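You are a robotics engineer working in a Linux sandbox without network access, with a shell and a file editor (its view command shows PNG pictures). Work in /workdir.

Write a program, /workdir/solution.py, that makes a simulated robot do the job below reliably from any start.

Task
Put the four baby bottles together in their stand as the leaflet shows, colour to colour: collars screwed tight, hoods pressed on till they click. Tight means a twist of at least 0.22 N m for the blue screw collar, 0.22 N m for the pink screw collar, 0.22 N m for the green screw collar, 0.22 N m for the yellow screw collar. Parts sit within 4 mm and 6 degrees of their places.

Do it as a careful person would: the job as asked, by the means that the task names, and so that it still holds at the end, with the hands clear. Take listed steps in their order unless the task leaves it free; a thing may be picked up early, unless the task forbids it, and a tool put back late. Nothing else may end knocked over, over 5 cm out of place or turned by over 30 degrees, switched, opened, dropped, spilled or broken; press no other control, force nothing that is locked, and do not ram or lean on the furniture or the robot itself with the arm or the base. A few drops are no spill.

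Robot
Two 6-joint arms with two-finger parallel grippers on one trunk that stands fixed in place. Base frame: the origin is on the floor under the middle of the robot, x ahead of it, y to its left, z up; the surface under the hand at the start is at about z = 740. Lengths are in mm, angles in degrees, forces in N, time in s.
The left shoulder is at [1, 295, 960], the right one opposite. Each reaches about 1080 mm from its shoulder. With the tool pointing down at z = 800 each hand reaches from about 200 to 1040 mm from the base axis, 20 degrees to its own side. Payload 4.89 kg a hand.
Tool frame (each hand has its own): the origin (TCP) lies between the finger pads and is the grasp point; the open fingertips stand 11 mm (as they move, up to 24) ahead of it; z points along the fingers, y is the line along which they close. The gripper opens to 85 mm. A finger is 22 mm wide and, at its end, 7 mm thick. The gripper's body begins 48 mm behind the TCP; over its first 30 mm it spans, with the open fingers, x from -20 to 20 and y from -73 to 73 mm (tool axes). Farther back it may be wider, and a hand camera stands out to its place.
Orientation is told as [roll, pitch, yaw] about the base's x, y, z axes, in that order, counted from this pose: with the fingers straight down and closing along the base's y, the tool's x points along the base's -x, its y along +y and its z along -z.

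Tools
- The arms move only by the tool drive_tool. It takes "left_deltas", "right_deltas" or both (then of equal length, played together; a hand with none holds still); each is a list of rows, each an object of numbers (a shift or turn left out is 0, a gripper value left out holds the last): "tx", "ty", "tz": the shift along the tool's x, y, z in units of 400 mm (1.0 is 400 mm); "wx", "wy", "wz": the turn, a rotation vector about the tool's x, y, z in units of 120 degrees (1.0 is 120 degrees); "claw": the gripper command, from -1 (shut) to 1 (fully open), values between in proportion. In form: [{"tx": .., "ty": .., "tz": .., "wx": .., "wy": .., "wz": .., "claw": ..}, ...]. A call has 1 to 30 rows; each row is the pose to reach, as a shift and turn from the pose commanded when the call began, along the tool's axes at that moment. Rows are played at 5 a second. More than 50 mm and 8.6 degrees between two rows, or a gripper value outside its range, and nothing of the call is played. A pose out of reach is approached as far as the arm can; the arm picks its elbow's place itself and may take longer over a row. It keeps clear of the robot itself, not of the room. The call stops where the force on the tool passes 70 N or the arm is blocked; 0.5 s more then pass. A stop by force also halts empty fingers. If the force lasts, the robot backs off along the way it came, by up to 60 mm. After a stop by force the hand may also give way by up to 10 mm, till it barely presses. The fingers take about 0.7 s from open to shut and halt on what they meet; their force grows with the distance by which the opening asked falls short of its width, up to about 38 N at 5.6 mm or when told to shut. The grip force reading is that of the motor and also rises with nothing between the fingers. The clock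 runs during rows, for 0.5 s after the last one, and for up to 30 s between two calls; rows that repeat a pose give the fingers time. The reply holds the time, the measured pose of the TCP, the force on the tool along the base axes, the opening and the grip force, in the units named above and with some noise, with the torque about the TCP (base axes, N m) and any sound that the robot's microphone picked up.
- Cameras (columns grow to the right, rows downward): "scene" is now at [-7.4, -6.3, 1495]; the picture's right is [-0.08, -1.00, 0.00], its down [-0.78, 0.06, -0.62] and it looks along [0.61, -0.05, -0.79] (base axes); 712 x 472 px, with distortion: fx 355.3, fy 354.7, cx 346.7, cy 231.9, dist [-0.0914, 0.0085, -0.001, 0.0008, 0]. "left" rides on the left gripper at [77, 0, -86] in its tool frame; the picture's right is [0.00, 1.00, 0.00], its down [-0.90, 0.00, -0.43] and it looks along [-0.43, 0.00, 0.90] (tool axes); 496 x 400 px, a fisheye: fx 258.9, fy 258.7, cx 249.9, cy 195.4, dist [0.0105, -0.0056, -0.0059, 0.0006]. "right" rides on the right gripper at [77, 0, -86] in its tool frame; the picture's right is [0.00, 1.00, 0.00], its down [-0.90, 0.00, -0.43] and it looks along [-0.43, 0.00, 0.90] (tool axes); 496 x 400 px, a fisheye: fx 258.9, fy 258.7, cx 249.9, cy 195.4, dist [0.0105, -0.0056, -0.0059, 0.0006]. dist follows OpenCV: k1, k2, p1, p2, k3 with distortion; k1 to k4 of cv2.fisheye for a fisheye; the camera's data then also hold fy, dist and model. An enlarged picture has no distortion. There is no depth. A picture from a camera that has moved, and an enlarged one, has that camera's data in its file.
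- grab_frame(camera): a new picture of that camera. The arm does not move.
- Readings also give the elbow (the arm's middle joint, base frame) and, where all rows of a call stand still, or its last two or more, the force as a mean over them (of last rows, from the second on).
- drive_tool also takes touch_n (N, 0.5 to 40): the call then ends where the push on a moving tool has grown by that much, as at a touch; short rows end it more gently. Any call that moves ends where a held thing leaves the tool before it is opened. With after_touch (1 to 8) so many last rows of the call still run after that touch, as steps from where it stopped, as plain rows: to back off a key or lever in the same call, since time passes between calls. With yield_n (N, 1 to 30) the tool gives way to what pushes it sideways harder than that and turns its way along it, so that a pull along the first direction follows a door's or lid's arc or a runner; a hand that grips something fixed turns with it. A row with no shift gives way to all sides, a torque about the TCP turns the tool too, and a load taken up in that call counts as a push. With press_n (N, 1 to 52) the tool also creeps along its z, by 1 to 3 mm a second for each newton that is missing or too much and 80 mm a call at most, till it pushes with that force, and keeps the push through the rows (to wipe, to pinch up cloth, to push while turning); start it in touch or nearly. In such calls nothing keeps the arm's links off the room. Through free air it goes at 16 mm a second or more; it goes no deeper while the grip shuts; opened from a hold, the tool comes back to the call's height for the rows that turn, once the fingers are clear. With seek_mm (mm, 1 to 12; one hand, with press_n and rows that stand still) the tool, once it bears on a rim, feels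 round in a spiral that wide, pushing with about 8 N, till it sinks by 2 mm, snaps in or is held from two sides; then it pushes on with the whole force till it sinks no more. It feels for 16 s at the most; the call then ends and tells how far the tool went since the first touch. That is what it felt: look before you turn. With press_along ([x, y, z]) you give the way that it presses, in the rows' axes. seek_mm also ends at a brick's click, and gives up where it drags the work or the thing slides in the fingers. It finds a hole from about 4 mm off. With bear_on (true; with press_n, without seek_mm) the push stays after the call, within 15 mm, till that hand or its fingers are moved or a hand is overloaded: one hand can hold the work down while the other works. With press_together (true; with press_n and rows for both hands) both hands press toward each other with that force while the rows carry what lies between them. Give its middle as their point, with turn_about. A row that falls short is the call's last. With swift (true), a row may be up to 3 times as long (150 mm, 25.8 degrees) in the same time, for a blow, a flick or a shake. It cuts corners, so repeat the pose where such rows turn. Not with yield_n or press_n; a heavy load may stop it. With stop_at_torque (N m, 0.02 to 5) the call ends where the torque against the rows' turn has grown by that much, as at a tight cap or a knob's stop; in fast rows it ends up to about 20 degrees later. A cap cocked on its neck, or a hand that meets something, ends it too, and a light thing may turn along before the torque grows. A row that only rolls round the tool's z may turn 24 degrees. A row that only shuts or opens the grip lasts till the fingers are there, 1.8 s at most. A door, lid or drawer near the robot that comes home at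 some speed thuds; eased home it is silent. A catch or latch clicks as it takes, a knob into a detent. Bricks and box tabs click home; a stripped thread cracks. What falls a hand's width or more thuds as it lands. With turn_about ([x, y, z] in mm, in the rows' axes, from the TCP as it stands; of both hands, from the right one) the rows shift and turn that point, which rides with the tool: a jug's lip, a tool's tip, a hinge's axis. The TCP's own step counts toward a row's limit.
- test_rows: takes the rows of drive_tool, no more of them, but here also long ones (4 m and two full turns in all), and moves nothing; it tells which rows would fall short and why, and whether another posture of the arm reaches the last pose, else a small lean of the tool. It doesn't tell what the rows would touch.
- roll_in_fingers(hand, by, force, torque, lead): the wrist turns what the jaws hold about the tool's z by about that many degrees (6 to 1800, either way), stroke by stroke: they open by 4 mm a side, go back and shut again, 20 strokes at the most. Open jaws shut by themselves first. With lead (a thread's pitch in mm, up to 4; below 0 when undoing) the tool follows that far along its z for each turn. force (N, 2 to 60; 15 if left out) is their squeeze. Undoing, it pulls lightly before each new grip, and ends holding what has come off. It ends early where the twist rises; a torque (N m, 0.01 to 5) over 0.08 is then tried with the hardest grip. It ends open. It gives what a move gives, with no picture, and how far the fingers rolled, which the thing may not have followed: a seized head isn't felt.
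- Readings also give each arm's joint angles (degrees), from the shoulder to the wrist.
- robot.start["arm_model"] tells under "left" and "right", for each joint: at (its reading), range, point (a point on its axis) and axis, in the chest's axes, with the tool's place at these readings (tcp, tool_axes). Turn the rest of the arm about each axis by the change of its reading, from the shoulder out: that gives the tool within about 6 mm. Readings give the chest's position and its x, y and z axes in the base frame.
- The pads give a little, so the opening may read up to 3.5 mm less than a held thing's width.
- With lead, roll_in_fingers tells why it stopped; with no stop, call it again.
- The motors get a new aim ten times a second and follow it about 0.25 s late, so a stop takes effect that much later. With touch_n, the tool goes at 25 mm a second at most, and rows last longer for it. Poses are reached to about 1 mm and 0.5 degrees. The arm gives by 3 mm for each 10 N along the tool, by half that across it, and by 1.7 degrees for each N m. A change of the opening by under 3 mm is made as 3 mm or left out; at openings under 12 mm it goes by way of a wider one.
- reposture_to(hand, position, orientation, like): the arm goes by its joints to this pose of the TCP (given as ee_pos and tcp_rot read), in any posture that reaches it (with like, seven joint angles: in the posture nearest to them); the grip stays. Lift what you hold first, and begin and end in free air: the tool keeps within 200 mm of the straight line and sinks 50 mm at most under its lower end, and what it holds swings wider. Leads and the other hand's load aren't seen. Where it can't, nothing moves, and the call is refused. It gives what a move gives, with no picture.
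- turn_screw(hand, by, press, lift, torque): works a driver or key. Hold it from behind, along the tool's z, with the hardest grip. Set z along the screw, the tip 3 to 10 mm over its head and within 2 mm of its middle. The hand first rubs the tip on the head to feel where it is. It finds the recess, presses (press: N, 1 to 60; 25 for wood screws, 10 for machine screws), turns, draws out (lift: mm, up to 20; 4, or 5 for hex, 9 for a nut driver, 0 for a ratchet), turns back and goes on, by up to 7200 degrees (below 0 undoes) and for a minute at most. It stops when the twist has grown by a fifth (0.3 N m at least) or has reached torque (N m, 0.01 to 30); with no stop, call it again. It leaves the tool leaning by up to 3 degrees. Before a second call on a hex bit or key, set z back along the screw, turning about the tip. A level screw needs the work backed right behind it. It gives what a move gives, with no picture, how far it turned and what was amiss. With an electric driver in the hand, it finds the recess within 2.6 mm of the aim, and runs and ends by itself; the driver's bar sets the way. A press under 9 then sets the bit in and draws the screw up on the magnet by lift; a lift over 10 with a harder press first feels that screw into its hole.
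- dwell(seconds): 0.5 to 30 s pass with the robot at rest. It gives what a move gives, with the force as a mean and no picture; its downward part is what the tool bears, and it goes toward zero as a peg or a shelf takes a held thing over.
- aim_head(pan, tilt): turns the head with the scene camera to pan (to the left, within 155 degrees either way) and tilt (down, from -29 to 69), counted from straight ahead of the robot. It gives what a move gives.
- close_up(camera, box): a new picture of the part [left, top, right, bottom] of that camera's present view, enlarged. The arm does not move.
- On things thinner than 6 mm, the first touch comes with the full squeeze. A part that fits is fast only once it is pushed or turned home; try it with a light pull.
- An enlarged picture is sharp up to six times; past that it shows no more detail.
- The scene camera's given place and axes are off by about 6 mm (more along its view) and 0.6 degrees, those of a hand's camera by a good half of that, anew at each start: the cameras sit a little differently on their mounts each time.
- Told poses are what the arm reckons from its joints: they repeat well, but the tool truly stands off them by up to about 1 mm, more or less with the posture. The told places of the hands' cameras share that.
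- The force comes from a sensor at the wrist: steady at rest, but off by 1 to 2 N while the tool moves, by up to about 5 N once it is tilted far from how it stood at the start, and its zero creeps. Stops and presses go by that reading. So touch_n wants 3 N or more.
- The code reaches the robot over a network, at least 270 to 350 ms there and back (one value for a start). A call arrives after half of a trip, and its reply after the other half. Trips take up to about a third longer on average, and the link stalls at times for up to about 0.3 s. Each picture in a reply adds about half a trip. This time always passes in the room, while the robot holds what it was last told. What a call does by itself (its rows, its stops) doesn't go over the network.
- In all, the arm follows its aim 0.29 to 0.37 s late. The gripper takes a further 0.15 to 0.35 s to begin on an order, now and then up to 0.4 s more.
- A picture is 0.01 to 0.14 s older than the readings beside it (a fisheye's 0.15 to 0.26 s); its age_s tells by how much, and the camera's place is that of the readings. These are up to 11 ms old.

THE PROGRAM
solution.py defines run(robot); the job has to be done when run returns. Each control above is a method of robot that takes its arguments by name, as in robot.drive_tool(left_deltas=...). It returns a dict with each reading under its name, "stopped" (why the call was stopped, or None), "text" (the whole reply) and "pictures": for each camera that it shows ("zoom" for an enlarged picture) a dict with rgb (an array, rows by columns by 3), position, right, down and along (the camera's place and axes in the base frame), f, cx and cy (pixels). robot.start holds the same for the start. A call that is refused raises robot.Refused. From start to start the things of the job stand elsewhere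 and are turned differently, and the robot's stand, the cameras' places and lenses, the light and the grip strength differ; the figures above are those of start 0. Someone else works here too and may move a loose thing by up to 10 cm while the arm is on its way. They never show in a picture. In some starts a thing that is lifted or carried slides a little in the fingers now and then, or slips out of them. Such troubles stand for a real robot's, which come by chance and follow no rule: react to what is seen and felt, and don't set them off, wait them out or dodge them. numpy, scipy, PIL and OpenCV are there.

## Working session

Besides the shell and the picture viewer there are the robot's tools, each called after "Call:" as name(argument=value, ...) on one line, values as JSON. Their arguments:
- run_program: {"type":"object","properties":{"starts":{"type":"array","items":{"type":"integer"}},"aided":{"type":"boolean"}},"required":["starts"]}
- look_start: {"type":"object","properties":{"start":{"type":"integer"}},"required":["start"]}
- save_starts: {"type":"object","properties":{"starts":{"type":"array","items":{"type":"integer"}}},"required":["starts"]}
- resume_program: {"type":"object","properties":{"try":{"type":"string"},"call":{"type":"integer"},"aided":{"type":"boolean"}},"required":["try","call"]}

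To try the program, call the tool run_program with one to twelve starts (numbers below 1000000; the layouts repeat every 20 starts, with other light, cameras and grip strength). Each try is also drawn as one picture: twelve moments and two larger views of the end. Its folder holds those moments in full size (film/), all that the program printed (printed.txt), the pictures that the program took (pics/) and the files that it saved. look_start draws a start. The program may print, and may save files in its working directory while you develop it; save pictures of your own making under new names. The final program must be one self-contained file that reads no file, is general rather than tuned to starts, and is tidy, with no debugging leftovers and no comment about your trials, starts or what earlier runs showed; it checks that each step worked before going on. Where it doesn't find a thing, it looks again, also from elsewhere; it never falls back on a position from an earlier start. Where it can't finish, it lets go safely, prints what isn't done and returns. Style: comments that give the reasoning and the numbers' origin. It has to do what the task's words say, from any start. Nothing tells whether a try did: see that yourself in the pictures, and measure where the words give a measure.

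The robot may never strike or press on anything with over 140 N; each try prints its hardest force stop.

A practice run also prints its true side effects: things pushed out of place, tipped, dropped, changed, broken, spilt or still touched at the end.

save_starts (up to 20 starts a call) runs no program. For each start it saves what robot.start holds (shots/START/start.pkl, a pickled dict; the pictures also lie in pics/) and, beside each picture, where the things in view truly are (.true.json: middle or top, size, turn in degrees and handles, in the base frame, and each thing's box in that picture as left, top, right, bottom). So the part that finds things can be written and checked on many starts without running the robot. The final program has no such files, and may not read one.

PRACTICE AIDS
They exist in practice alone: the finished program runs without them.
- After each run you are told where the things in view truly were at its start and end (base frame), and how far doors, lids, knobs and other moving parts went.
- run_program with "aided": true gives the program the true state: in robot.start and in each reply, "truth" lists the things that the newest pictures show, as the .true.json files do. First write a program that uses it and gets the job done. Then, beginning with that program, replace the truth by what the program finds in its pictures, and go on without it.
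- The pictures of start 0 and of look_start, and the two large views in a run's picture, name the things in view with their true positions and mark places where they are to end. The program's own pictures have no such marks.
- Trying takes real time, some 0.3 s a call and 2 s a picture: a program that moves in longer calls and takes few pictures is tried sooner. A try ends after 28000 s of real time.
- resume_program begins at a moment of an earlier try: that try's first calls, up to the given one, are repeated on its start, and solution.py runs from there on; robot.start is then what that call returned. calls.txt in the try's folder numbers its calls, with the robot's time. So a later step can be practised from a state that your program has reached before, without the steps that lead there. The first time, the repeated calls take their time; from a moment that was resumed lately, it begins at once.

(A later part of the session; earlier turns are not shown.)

```bash
cd /workdir && sed -n 1530,2145p solution.py | head -330
```

```text
    # ------------------------------------------------------------------------ getting to know the place

    def prepare(self):
        rig, bench = self.rig, self.bench
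        for hand in HANDS:  # up and back from the start, where nothing is in the way
            rig.follow(hand, sweep(hand, rig.pose(hand), PARK[hand]), WIDE)
        whole = self.overview()
        self.survey()
        sightings = self.sight_rings(rig.picture("scene", around(bench.plate.place(0, 0, TABLE_Z + 30), 190)))
        # Views from four sides tell a camera's error on its mount from the stand's place.
        for hand in HANDS:
            for yaw, lean, distance in [(0, 0, 320), (100, 0, 220), (0, 20, 220), (-100, 0, 220)]:
                first = all(view.camera is not rig.cameras[hand] for view, *_ in sightings)
                point = np.r_[bench.plate.centre + [0, 50 * SIDE[hand]], TABLE_Z + 39]
                like = turn([0, 0, yaw - 25 * SIDE[hand]]) @ turn([0, -lean, 0]) @ DOWN
                try:
                    view = rig.look(hand, point, distance, 220 if first else 105, like, bench.seated)
                    if first:
                        bench.balance(view)
                        bench.find_stand(view)
                except self.troubles as mishap:
                    print(f"Leaving out a view of the stand: {mishap}")
                    continue
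                sightings += self.sight_rings(view)
                self.calibrate(sightings)
        bench.map_table(whole.locate())
        bench.loose = []

    def overview(self):
        """Map the table with the head, turning it if need be. Returns the picture."""
        for aim in (None, (0, 50), (0, 38), (25, 50), (-25, 50)):
            if aim:
                self.rig.aim_head(*aim)
            view = self.rig.picture("scene")
            view.camera.cast = guess_cast(view)
            view.classify()
            try:
                self.bench.map_table(view)
                self.bench.balance(view)
                self.bench.find_stand(view)
                return view
            except self.troubles as mishap:
                print(f"Looking again: {mishap}")
        raise NotDone("the table with the stand was not found")

    def sight_rings(self, view):
        """(view, ring's number, pixel of its top's centre) for each ring in plain view."""
        sightings = []
        for index, colour in enumerate(COLOURS):
            ring = self.bench.stacks[colour][0]
            support, ring = measure(ring, [view], (9, 9, 4), 1, 10, ring.shape.sunk)
            if support > SEEN + 0.1 and visible_edges(view, ring, -1)[-1] > 0.85:
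                sightings.append((view, index, view.pixel(ring.at(ring.shape.height))))
        return sightings

    def calibrate(self, sightings):
        """Solve for the cameras' errors and the stand's place together."""
        cameras, plate = list(self.rig.cameras.values()), self.bench.plate
        spread = np.repeat([6, 0.6, 3.5, 0.35, 3.5, 0.35], 3)  # as the task gives them
        top = TABLE_Z + MAT + PLATE + SHAPES["ring"].height

        def residuals(x):
            for camera, error in zip(cameras, x[:18].reshape(3, 6)):
                camera.error = error
            stand, misses = Patch(x[18:20], x[20], PLATE_HALF), [x[:18] / spread]
            for view, index, pixel in sightings:
                point = stand.place((index - 1.5) * PITCH, 0, top)
                misses.append((view.locate().pixel(point) - pixel) / max(0.4 * view.scale(point), 1))
            return np.concatenate(misses)

        x = least_squares(residuals, np.r_[(*(camera.error for camera in cameras), plate.centre, plate.heading)],
                          loss="soft_l1", f_scale=2).x
        residuals(x)
        self.bench.set_stand(Patch(x[18:20], x[20], PLATE_HALF))

    def survey(self):
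        """Find the loose parts with the head, in two halves that overlap."""
        self.rig.park(*HANDS)
        mat = self.bench.mat
        for side in (1, -1):
            area = [mat.place(ahead, side * across, TABLE_Z + up) for across in (-70, mat.half[1] + 150)
                    for ahead, up in ((-mat.half[0] - 50, 0), (mat.half[0] + 220, 110))]
            self.bench.update(self.rig.picture("scene", np.array(area)))

    def free_parts(self, kind):
        colours = (*self.lacking(kind), "white", "amber")
        return [part for part in self.bench.loose if part.kind == kind and part.colour in colours]

    def search(self, kind):
        """Look for missing parts with the hands' cameras, which see onto the stand and behind things."""
        rig, bench = self.rig, self.bench
        looks = [(bench.plate.place(0, 0, TABLE_Z + 70), lean) for lean in (40, -40)]
        looks += [(bench.table.place(*bench.table.half * [ahead, across], TABLE_Z + 20), 0)
                  for across, ahead in product((0, 0.6, -0.6), (0, -0.6, 0.5))]
        for point, lean in looks:
            if not bench.missing(kind):
                return
            like = turn([0, -lean, 0]) @ DOWN
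            hands = [hand for hand in HANDS if rig.viewpoint(hand, point, 330, like, bench.seated)]
            if not hands:
                continue
            hand = nearer_hand(point, hands)
            view = rig.look(hand, point, 330, 210, like, bench.seated)
            for stray in bench.missing(kind) if lean else ():
                if found := self.spot(hand, view, stray, lambda centre: bench.plate.beyond(centre) < 25):
                    print(f"The {found} lies on the stand; taking it off.")
                    bench.loose.append(found)
                    self.carry(self.pick(found, self.planner.move_away))
                    return
            bench.update(view)
        bench.refuted = []  # one of them may have been right after all

    def spot(self, hand, view, part, may_be):
        """Find this part lying anyhow, on other things too, with its centre where may_be allows; or None."""
        alike = [other for other in self.bench.seated + self.bench.loose
                 if other.colour == part.colour and other is not part]
        guesses = shortlist(tumbled(view, part, self.bench.fixtures(view, part.colour, alike), may_be), 8)
        fits = [discounted(*measure(guess, [self.close_view(hand, guess, border=18)], (10, 10, 10), 15, 8))
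                for guess in guesses]
        # With so many poses to choose from, some fit by chance, so more proof is wanted.
        return best_of([(PLAIN, None), *fits])[1]

    # ------------------------------------------------------------------------ picking up

    def gauge(self, hand, rough):
        """Measure a loose part closely and put it in the list instead of the rough one."""
        bench, view = self.bench, self.close_view(hand, rough)

        def tried(guess):
            return discounted(*measure(guess, [view], (8, 8, 3), 6 if guess.kind == "bottle" else 20, 6))

        bench.hide_blockers(view, rough)
        support, part = tried(rough)
        if support < PLAIN + 0.08 or rough.tilt > 45:
            options = candidates(view, rough.colour, [rough.kind], bench.floor, np.zeros_like(view.hidden), 1)
            options = [(quality, guess) for quality, guess in options if guess.is_near(rough)]
            guesses = {*shortlist(options, 6), *(guess for _, guess in options if guess.tilt < 1)}
            support, part = best_of([(support, part), *map(tried, guesses)])
        if support < SEEN + 0.06:
            view = self.close_view(hand, rough, border=45)
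            if found := self.spot(hand, view, rough, lambda centre: np.linalg.norm(centre - rough.centre) < 70):
                part = found
            elif support < SEEN:
                raise bench.refute(rough)
            view = self.close_view(hand, part)
        bench.loose.remove(rough)
        # What it rests on tells its height better than its size in the picture does.
        floors = {bench.floor(point) for point in around(part.centre, 12 if part.tilt < 4 else 30)}
        floor = min(floors, key=lambda level: abs(level - part.lowest))
        if abs(floor - part.lowest) < 6:
            flat = part.tilt < 4 or (part.kind == "bottle" and abs(part.tilt - 90) < 6)
            axis = part.axis if not flat else UP if part.tilt < 4 else unit(part.axis * [1, 1, 0])
            part = measure(part.resting(part.centre, floor, axis), [view], (4, 4, 0.3), 0.5 if flat else 3, 5)[1]
        bench.loose.append(part)
        return part

    def find(self, hand, part, like):
        """Look down on the part and its neighbours, with the tool turned about as `like`, and measure it."""
        self.planner.trying = hand, Pose(part.centre, like)
        self.bench.update(self.rig.look(hand, part.centre, 260, 150, like, [part]))
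        alike = [other for other in self.bench.loose if (other.kind, other.colour) == (part.kind, part.colour)]
        rough = min(alike, key=lambda other: np.linalg.norm(other.centre - part.centre), default=None)
        if rough is None or np.linalg.norm(rough.centre - part.centre) > 45:
            raise self.bench.refute(part)
        return self.gauge(hand, rough)

    def close_view(self, hand, *parts, border=9):
        return self.rig.picture(hand, np.vstack([
            part.circles([(r + border, z + k * border / 2) for r, z in part.shape.outline for k in (-1, 1)], 8)
            for part in parts]))

    def pick(self, part, plan):
        """Take up a measured part by the hop that plan(part) gives. Returns that hop."""
        rig = self.rig
        for attempt in range(1, 5):
            hop = plan(part)
            if hop is None:
                raise Mishap(f"there is no way to take the {part}")
            hand, grasp, held = hop.hand, grasp_of(part, hop.slant), in_hand(part, hop.slant)
            self.planner.trying = hand, Pose(part.centre, hop.pick)
            rig.park(other_hand(hand))
            rig.travel(hand, pose_for(held, part, hop.pick).backed(stand_off(part)), grasp.opening)
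            part, before = self.gauge(hand, part), part
            if angle(part.axis, before.axis) < 5 * attempt and np.linalg.norm(part.centre - before.centre) < 4:
                break
        else:
            raise Mishap(f"the {part} looks different each time")
        pose = pose_for(held, part, hop.pick)
        rig.slide(hand, pose.backed(stand_off(part) - 8))
        if rig.feel(hand, pose, 5) > 2.5:
            raise Mishap(f"the fingers met something on the way to the {part}")
        held = rig.pose(hand).to_tool(part)
        rig.grip(hand, grasp.squeeze)
        self.bench.loose.remove(part)
        if not (rig.is_holding(hand) and grasp.width - 5 < rig.gap(hand) < 2 * part.shape.radius + 2.5):
            raise Mishap(f"the fingers did not get the {part}")
        # The pads have brought it into the middle between them.
        rig.held[hand] = held.moved([0, -held.at(grasp.height)[1], 0])
        rig.slide(hand, rig.pose(hand).shifted(self.planner.lift(part) * UP))
        return hop

    # ------------------------------------------------------------------------ putting down

    def check_held(self, hand, view):
        """Measure the part in the fingers. Returns how far (mm) it has slid, or inf if it is not seen."""
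        rig, pose = self.rig, self.rig.pose(hand)
        prior = pose.to_base(rig.held[hand])
        if not rig.is_holding(hand):
            raise Mishap(f"the {prior} has left the fingers")
        grasp = GRASPS[prior.kind]
        shown = replace(prior, squash=grasp.squash * pose.rot[:, 1])
        firm, free = measure(shown, [view], (0.7, 0.7, 0.7), 1.5, 1.5), measure(shown, [view], (3, 3, 4), 8, 7)
        if max(firm[0], free[0]) < PLAIN:  # it may have sunk far between the pads
            guesses = [shown.moved(-drop * UP) for drop in np.arange(8, prior.shape.height - grasp.height, 8)]
            free = best_of([free] + [measure(guess, [view], (1.5, 1.5, 4), 6, 5) for guess in guesses])
        if max(firm[0], free[0]) < SEEN:  # or swung round
            pivot = prior.at(grasp.height)
            swings = [turn(degrees * pose.rot[:, 1]) for degrees in range(-60, 61, 20)]
            guesses = [shown.moved(pivot - swung @ pivot - 6 * UP, swung) for swung in swings]
            free = best_of([free] + [measure(guess, [view], (5, 5, 5), 8, 12) for guess in guesses])
        # The fingers hide much of it, so the pose from the grasp stands unless the picture is plain.
        support, part = free if free[0] > firm[0] + 0.06 else firm
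        if support < SEEN - 0.05:
            return np.inf
        rig.held[hand] = pose.to_tool(replace(part, squash=prior.squash))
        return max(np.linalg.norm(part.at(height) - prior.at(height)) for height in (0, part.shape.height))

    def check_top(self, colour, view):
        """Measure the top part of this stack anew, if enough of it shows."""
        stack = self.bench.stacks[colour]
        top = stack[-1]
        fast = top.kind == "ring" or (top.kind == "collar" and colour in self.threaded)
        self.bench.hide_blockers(view, top)
        if visible_edges(view, top, top.shape.sunk)[-1] < 0.3:
            return
        support, part = measure(top, [view], (3, 3, 0.5), 1, 7, top.shape.sunk)
        if support < SEEN:
            support, part = measure(top, [view], (8, 8, 3 if top.kind == "collar" else 0.5), 1, 15, top.shape.sunk)
        # What is fast cannot have been knocked off, so less proof is needed of it.
        if support < (SEEN - 0.1 if fast else SEEN):
            if not fast:
                self.doubted[colour] = stack.pop()
            raise Mishap(f"the {top} is not where it was in the stand")
        stack[-1] = part

    def let_go(self, hand, part):
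        rig = self.rig
        rig.grip(hand, max(GRASPS[part.kind].opening, rig.gap(hand) + 8))
        rig.held[hand] = None
        rig.slide(hand, rig.pose(hand).backed(stand_off(part)))

    def lay_down(self, hand, hop=None):
        """Put the held part on the mat: as the hop has it, or else wherever it can go."""
        rig = self.rig
        for _ in range(3):
            hop = hop or self.planner.set_down(hand)
            goal, lift = hop.goal, self.planner.lift(hop.goal)
            self.planner.trying = hand, Pose(goal.centre, hop.place)
            rig.travel(hand, pose_for(rig.held[hand], goal, hop.place).shifted(lift * UP))
            view = self.close_view(hand, rig.pose(hand).to_base(rig.held[hand]), border=25)
            # If it is not seen, it is set down by feel alone.
            if not 8 < self.check_held(hand, view) < np.inf:
                break
            hop = None
        else:
            raise Mishap(f"the {goal} does not keep still in the fingers")
        pose = pose_for(rig.held[hand], goal, hop.place)
        rig.slide(hand, pose.shifted((lift - 8) * UP))
        rig.feel(hand, pose, 5)
        self.let_go(hand, goal)
        # A part that was let go leaning counts as upright till it has been looked at.
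        settled = goal if goal.kind == "bottle" else goal.resting(goal.centre, TABLE_Z + MAT, UP)
        self.bench.loose.append(settled)

    def lower(self, hand, pose):
        """Feel down to pose, giving way to a rim that pushes from the side. Returns whether it got there."""
        free = self.rig.force(hand)
        for force in (7, 10, 12):
            # A part that has caught on a rim stays at least 5 mm short.
            if self.rig.feel(hand, pose, force) < 3:
                return True
            push = (self.rig.force(hand) - free) * [1, 1, 0]
            pose = pose.shifted(unit(push) * min(0.5 * np.linalg.norm(push), 1.2))
        return False

    def insert(self, hop):
        """Set the held part on its seat, let go and see that it sits."""
        rig, hand, goal, colour = self.rig, hop.hand, hop.goal, hop.colour
        grasp, stack, lift = GRASPS[goal.kind], self.bench.stacks[colour], self.planner.lift(goal)
        self.planner.trying = hand, Pose(goal.centre, hop.place)
        self.doubted[colour] = goal  # should it slip out, it may land on its seat
        for _ in range(3):
            over = pose_for(rig.held[hand], goal, hop.place).shifted(lift * UP)
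            rig.travel(hand, over.shifted(aside(over, goal.pos)))
            view = self.close_view(hand, rig.pose(hand).to_base(rig.held[hand]), stack[-1])
            slid = self.check_held(hand, view)
            held, meant = rig.held[hand], in_hand(goal, hop.slant)
            if (slid == np.inf or angle(held.axis, meant.axis) > 14
                    or np.linalg.norm(held.at(grasp.height) - meant.at(grasp.height)) > goal.shape.height / 6 + 2):
                print(f"The {goal} has slid in the fingers; setting it down to take it anew.")
                del self.doubted[colour]
                return self.lay_down(hand)
            view.paint_part(view.hidden, rig.pose(hand).to_base(held), grow=1.5)
            self.check_top(colour, view)
            goal = self.planner.seat(goal, colour)
            pose = pose_for(held, goal, hop.place).shifted(grasp.drop * UP)
            rim = stack[-1].at(stack[-1].shape.height)[2] - goal.pos[2]
            rig.follow(hand, stacked([line(rig.pose(hand), pose.shifted(lift * UP), 7),
                                      line(pose.shifted(lift * UP), pose.shifted((rim + 7) * UP), 10)]))
            if self.lower(hand, pose):
                break
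            rig.slide(hand, pose.shifted(lift * UP))
        else:
            raise Mishap(f"the {goal} does not go onto its seat")
        self.let_go(hand, goal)
        rig.slide(hand, rig.pose(hand).shifted(aside(rig.pose(hand), goal.pos) / 2))
        if not self.inspect(colour, hand, self.close_view(hand, goal)):
            raise Mishap(f"the {goal} is not on its seat")

    def inspect(self, colour, hand, view=None):
        """Returns whether the doubted part is on this stack, and notes if it sits askew."""
        rig, stack = self.rig, self.bench.stacks[colour]
        goal, below = self.planner.seat(self.doubted[colour], colour), stack[-1]
        like = rig.pose(hand).rot
        for yaw in (0, 90, -90):
            if yaw or view is None:
                view = rig.look(hand, goal.centre, 200, 75, turn(yaw * UP) @ like, stack)
            self.bench.hide_blockers(view, goal)
            support, part = measure(goal, [view], (3, 3, 2), 10, 9, goal.shape.sunk)
```

```bash
cd /workdir && sed -n 1860,2145p solution.py; grep -n -i -E "open\(|truth|pickle|imwrite|start [0-9]|trial|practice|debug|TODO" solution.py
```

```text
            if support < SEEN + 0.1:
                raised = measure(goal.moved(8 * UP), [view], (7, 7, 6), 25, 15, goal.shape.sunk)
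                support, part = best_of([(support, part), raised])
            # The part below shows better than this one only if it is bare, or else a ring.
            bare = measure(below, [view], (5, 5, 0.5), 1, 9, below.shape.sunk)[0]
            there = support > max(SEEN, bare - 0.1 * (below.kind == "ring"))
            if there or bare > SEEN + 0.1:
                break
        del self.doubted[colour]
        if not there:
            return False
        # The task allows 4 mm and 6 degrees; a part that has caught on a rim is off by more.
        off = part.at(GRASPS[goal.kind].height) - goal.at(GRASPS[goal.kind].height)
        if part.tilt > 7 or np.linalg.norm(off / [3.5, 3.5, 4.5]) > 1:
            print(f"The {goal} sits askew.")
            self.askew.add(colour)
            stack.append(part)
        else:
            stack.append(replace(goal, pos=np.r_[part.centre[:2], goal.pos[2]]))
        return True

    def carry(self, hop):
        if hop.final:
            self.insert(hop)
        else:
            self.lay_down(hop.hand, hop)

    def advance(self, kind):
        """Carry one part of this kind to its seat, or one hop nearer, or a neighbour out of its way."""
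        planner, colours = self.planner, self.lacking(kind)
        if not (parts := self.free_parts(kind)):
            raise Mishap(f"no {kind} is in view")
        # A lying bottle goes in with a tilted hand, best while the other rings are empty.
        lying = [part for part in parts if kind == "bottle" and part.tilt > 45]
        if hop := planner.route(lying, colours) or planner.route(parts, colours):
            part = self.find(hop.hand, hop.part, hop.pick)
            return self.carry(self.pick(part, lambda part: planner.route([part], [hop.colour])))
        # Seen from afar, it may only seem to be out of reach, or be no part at all.
        part, hand = parts[0], nearer_hand(parts[0].centre)
        if not self.rig.viewpoint(hand, part.centre, 260):
            raise self.bench.refute(part)
        part = self.find(hand, part, DOWN)
        if not planner.route([part], colours):
            self.make_room(part.centre, f"to take the {part}", part)
        return None

    def make_room(self, point, purpose, spared=None):
        """Move away the loose part that is nearest to this point and can be taken."""
        for part in sorted(self.bench.loose, key=lambda part: np.linalg.norm(part.centre - point)):
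            near = part is not spared and np.linalg.norm(part.centre - point) < 150
            if near and (hop := self.planner.move_away(part)):
                return self.carry(self.pick(self.find(hop.hand, part, hop.pick), self.planner.move_away))
        raise Mishap(f"there is no room {purpose}")

    def reseat(self, colour):
        """Lift the top part off this stack and set it on anew."""
        self.askew.remove(colour)
        part = self.doubted[colour] = self.bench.stacks[colour].pop()
        self.bench.loose.append(part)
        hop = self.pick(part, lambda part: self.planner.route([part], [colour]))
        del self.doubted[colour]
        self.carry(hop)

    # ------------------------------------------------------------------------ screwing and pressing

    def screw(self, colour):
        """One hand holds the bottle, which would spin in its ring; the other turns the collar."""
        rig, stack = self.rig, self.bench.stacks[colour]
        upright = max(HANDS, key=lambda hand: -rig.pose(hand).rot[2, 2] - rig.pose(hand).pos[2] / 5000)
        plan = self.planner.clamp(colour, upright)
        if plan is None:
            self.make_room(stack[0].pos - 70 * AHEAD, f"to hold the {colour} bottle")
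            return
        hand, rot, clamp = plan
        holder, held = other_hand(hand), in_hand(stack[-1], 0)
        if hand != upright:
            rig.park(hand, holder)
        self.planner.trying = hand, Pose(stack[-1].centre, rot)
        rig.travel(hand, pose_for(held, stack[-1], rot).backed(60), GRASPS["collar"].opening)
        self.check_top(colour, self.close_view(hand, stack[-1]))
        before = self.hold_bottle(holder, colour, clamp)
        self.check_top(colour, self.close_view(hand, stack[-1]))
        pose = pose_for(held, stack[-1], rot)
        rig.slide(hand, pose.backed(40))
        if rig.feel(hand, pose, 5) > 3:
            raise Mishap(f"the fingers met something on the way to the {colour} collar")
        self.threaded.add(colour)
        home = replace(before, pos=np.r_[before.pos[:2], stack[0].pos[2] + SCREWED], axis=UP)
        stack[-1] = replace(home, pos=np.r_[stack[-1].centre[:2], home.pos[2]])
        if colour in self.cocked:  # turned back, it can drop into its thread
            rig.call("roll_in_fingers", hand=hand, by=-270, force=30)
        for _ in range(3):
            rig.call("roll_in_fingers", hand=hand, by=760, force=30, torque=0.26, lead=THREAD)
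            if (twist := self.pull_tight(hand)) >= TWIST:
                break
        rig.grip(hand, GRASPS["collar"].opening)
        rig.grip(holder, GRASPS["bottle"].opening)
        rig.slide(hand, rig.pose(hand).backed(65))
        rig.slide(holder, rig.pose(holder).backed(90))
        # A collar that has jammed on its thread takes a twist too, but stays high or leans.
        _, collar = measure(home, [self.close_view(holder, home)], (1.5, 1.5, 3), 4, 8)
        down = collar.pos[2] < home.pos[2] + THREAD and collar.tilt < 4.5
        if not down:
            stack[-1] = stack[-1].moved((collar.pos - home.pos) * UP)
            self.cocked.add(colour)
        if not down or twist < TWIST:
            raise Mishap(f"the {colour} collar is not down and tight")
        print(f"The {colour} collar is tight at {twist:.2f} N m.")
        self.tight.add(colour)

    def hold_bottle(self, hand, colour, pose):
        """Grip this bottle from the front. Returns its collar, as measured from there."""
        rig, collar = self.rig, self.bench.stacks[colour][-1]
        self.planner.trying = hand, pose
        rig.travel(hand, pose.backed(90), GRASPS["bottle"].opening)
        # From the side, the camera sees well how high the collar is, and how far to the left.
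        _, collar = measure(collar, [self.close_view(hand, collar)], (1.5, 1.5, 3), 2, 7)
        pose = pose.shifted(pose.rot[:, 1] * ((collar.centre - pose.pos) @ pose.rot[:, 1]))
        if rig.feel(hand, pose, 5) > 3:
            raise Mishap(f"the hand met something on the way to the {colour} bottle")
        rig.grip(hand, SHUT)
        if abs(rig.gap(hand) - GRASPS["bottle"].width) > 3:
            raise Mishap(f"the fingers did not get the {colour} bottle")
        return collar

    def pull_tight(self, hand):
        """Turn on in small steps, reading the twist at rest after each. Returns the last one."""
        rig = self.rig
        rig.grip(hand, GRASPS["collar"].opening - 4)
        if abs(roll := Posture(hand, stacked([rig.pose(hand)])).roll[0]) > 100:
            rig.slide(hand, Pose(rig.pose(hand).pos, rig.pose(hand).rot @ turn((np.sign(roll) * 100 - roll) * UP)))

        def torque():
            return np.mean([rig.call("dwell", seconds=0.5)[f"{hand}_wrist_torque"][2] for _ in range(2)])

        zero, twist, step = torque(), 0.0, 2.0
        rig.grip(hand, SHUT)
        for _ in range(10):
            rig.call("drive_tool", **{f"{hand}_deltas": [{"wz": step * share / 120} for share in (0.5, 1)]})
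            twist = torque() - zero
            if twist >= TWIST:
                break
            # The twist grows by 0.025 N m a degree once the collar bears on the teat.
            step = np.clip((TWIST - twist) / 0.025, 1.5, 5)
        return twist

    def press(self, colour):
        """Push the hood home with the shut fingertips, and listen for its click."""
        rig, stack = self.rig, self.bench.stacks[colour]
        hood = stack[-1]
        ways = self.planner.holds(hood, both_hands([0]))
        if not ways:
            raise Mishap(f"no hand gets over the {hood}")
        hand, _ = min(ways, key=lambda way: np.linalg.norm(rig.pose(way[0]).pos - hood.pos))
        rot = swing(rig.pose(hand).rot[:, 2], -UP) @ rig.pose(hand).rot
        if Posture(hand, stacked([Pose(hood.at(90), rot)])).spare[0] < 3:
            rot = ways[hand, 0][1]
        top = Pose(hood.at(hood.shape.height + fingertip(SHUT)), rot)
        rig.park(other_hand(hand))
        rig.travel(hand, top.backed(14))
        self.check_top(colour, self.close_view(hand, hood))
        top.pos[:2] = stack[-1].centre[:2]
        rig.grip(hand, SHUT)
        snaps = rig.snaps
        rig.feel(hand, top.backed(-2), 4)
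        for force in (26, 34, 44):  # a push fit takes 24 N at the most
            if rig.snaps == snaps:
                rig.call("drive_tool", **{f"{hand}_deltas": [{}] * 4}, press_n=force)
        self.pressed[colour] += 1
        if rig.snaps > snaps:
            self.clicked.add(colour)
        rig.slide(hand, top.backed(35))
        if colour not in self.clicked:
            self.doubted[colour] = stack.pop()
            raise Mishap(f"the {hood} did not click")

    # ------------------------------------------------------------------------ the whole

    def withdraw(self):
        """Get both hands out of wherever they are, keeping hold only of what they carry."""
        rig = self.rig
        rig.call("dwell", seconds=1.5)  # whatever fell comes to rest
        for hand in sorted(HANDS, key=lambda hand: rig.pose(hand).rot[2, 2]):
            if not rig.is_holding(hand):
                rig.held[hand] = None
            elif rig.held[hand] is None:
                rig.grip(hand, min(rig.gap(hand) + 12, WIDE))
            pose = rig.pose(hand)
            if np.linalg.norm(pose.pos - PARK[hand].pos) > 10 and pose.pos[2] < CLUTTER + 70:
                rig.drive(hand, line(pose, pose.shifted(40 * UP) if rig.held[hand] else pose.backed(60), 20))

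    def recover(self):
        """After a mishap: look at everything afresh, and put down what is still held."""
        rig, bench = self.rig, self.bench
        self.withdraw()
        rig.park(*HANDS)
        plate = bench.plate
        bench.find_stand(rig.picture("scene", around(plate.place(0, 0, TABLE_Z + 30), 330)))
        if np.linalg.norm(bench.plate.corners(0) - plate.corners(0), axis=1).max() < 15:
            bench.set_stand(plate)  # it has not moved, and was known better
        bench.loose = [part for part in bench.loose if not any(
            part.is_near(self.planner.seat(doubted, colour)) for colour, doubted in self.doubted.items())]
        for hand in HANDS:
            if rig.held[hand]:
                self.survey()
                self.lay_down(hand)
        while self.doubted:
            colour = min(self.doubted)
            self.inspect(colour, nearer_hand(bench.stacks[colour][0].pos))
        self.survey()
        # What has fallen may lie in the way of the next part, so it is sought at once.
        self.search(next(filter(self.lacking, STEPS), STEPS[-1]))

    def lacking(self, kind):
        return [colour for colour in COLOURS if kind not in [part.kind for part in self.bench.stacks.get(colour, ())]]

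    def next_action(self):
        """What is to be done next, as (method, its argument); None at the end."""
        for colour in self.askew:
            return self.reseat, colour
        for kind in STEPS:
            for colour in COLOURS if kind == "hood" else ():
                if colour not in self.tight:
                    return self.screw, colour
                if colour not in (*self.lacking("hood"), *self.clicked) and self.pressed[colour] < 3:
                    return self.press, colour
            if self.lacking(kind):
                return self.advance, kind
        return None

    def assemble(self):
        self.prepare()
        mishaps, step, upset = 0, None, False
        for _ in range(ACTIONS):
            try:
                if upset:
                    self.recover()
                    upset = False
                if (action := self.next_action()) is None:
                    return self.rig.park(*HANDS)
                method, argument = action
                if argument in STEPS and argument != step:
                    step = argument
                    print(f"{self.rig.reading['t']:.0f} s: the {step}s")
                    self.survey()
                method(argument)
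                mishaps = 0
            except self.troubles as mishap:
                print(f"{self.rig.reading['t']:.0f} s: {mishap}")
                self.planner.avoid_last()
                mishaps, upset = mishaps + 1, True
                if mishaps > PATIENCE:
                    raise NotDone(str(mishap)) from mishap
        raise NotDone("too much has had to be done over")

    def give_up(self):
        """Leave the hands empty and clear of everything."""
        rig = self.rig
        self.withdraw()
        for hand in filter(rig.held.get, HANDS):
            part = rig.held[hand]
            try:
                self.lay_down(hand)
            except (NotDone, *self.troubles):  # then it is lowered by feel right where it is
                pose = rig.pose(hand)
                rig.feel(hand, pose.shifted((TABLE_Z - pose.to_base(part).lowest) * UP), 5)
                self.let_go(hand, part)
        rig.park(*HANDS)

    def undone(self):
        missing = [f"{colour} {kind} not in place" for kind in STEPS for colour in self.lacking(kind)]
        missing += [f"{colour} collar not tight" for colour in COLOURS if colour not in self.tight]
        return missing + [f"{colour} hood not clicked" for colour in COLOURS if colour not in self.clicked]


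def run(robot):
    job = Job(robot)
    try:
        job.assemble()
    except (NotDone, *job.troubles) as reason:
        print(f"Stopping: {reason}")
        try:
            job.give_up()
        except job.troubles as further:
            print(f"Could not clear the hands: {further}")
    print("Not done: " + "; ".join(job.undone()) if job.undone() else "All four bottles are assembled.")
```

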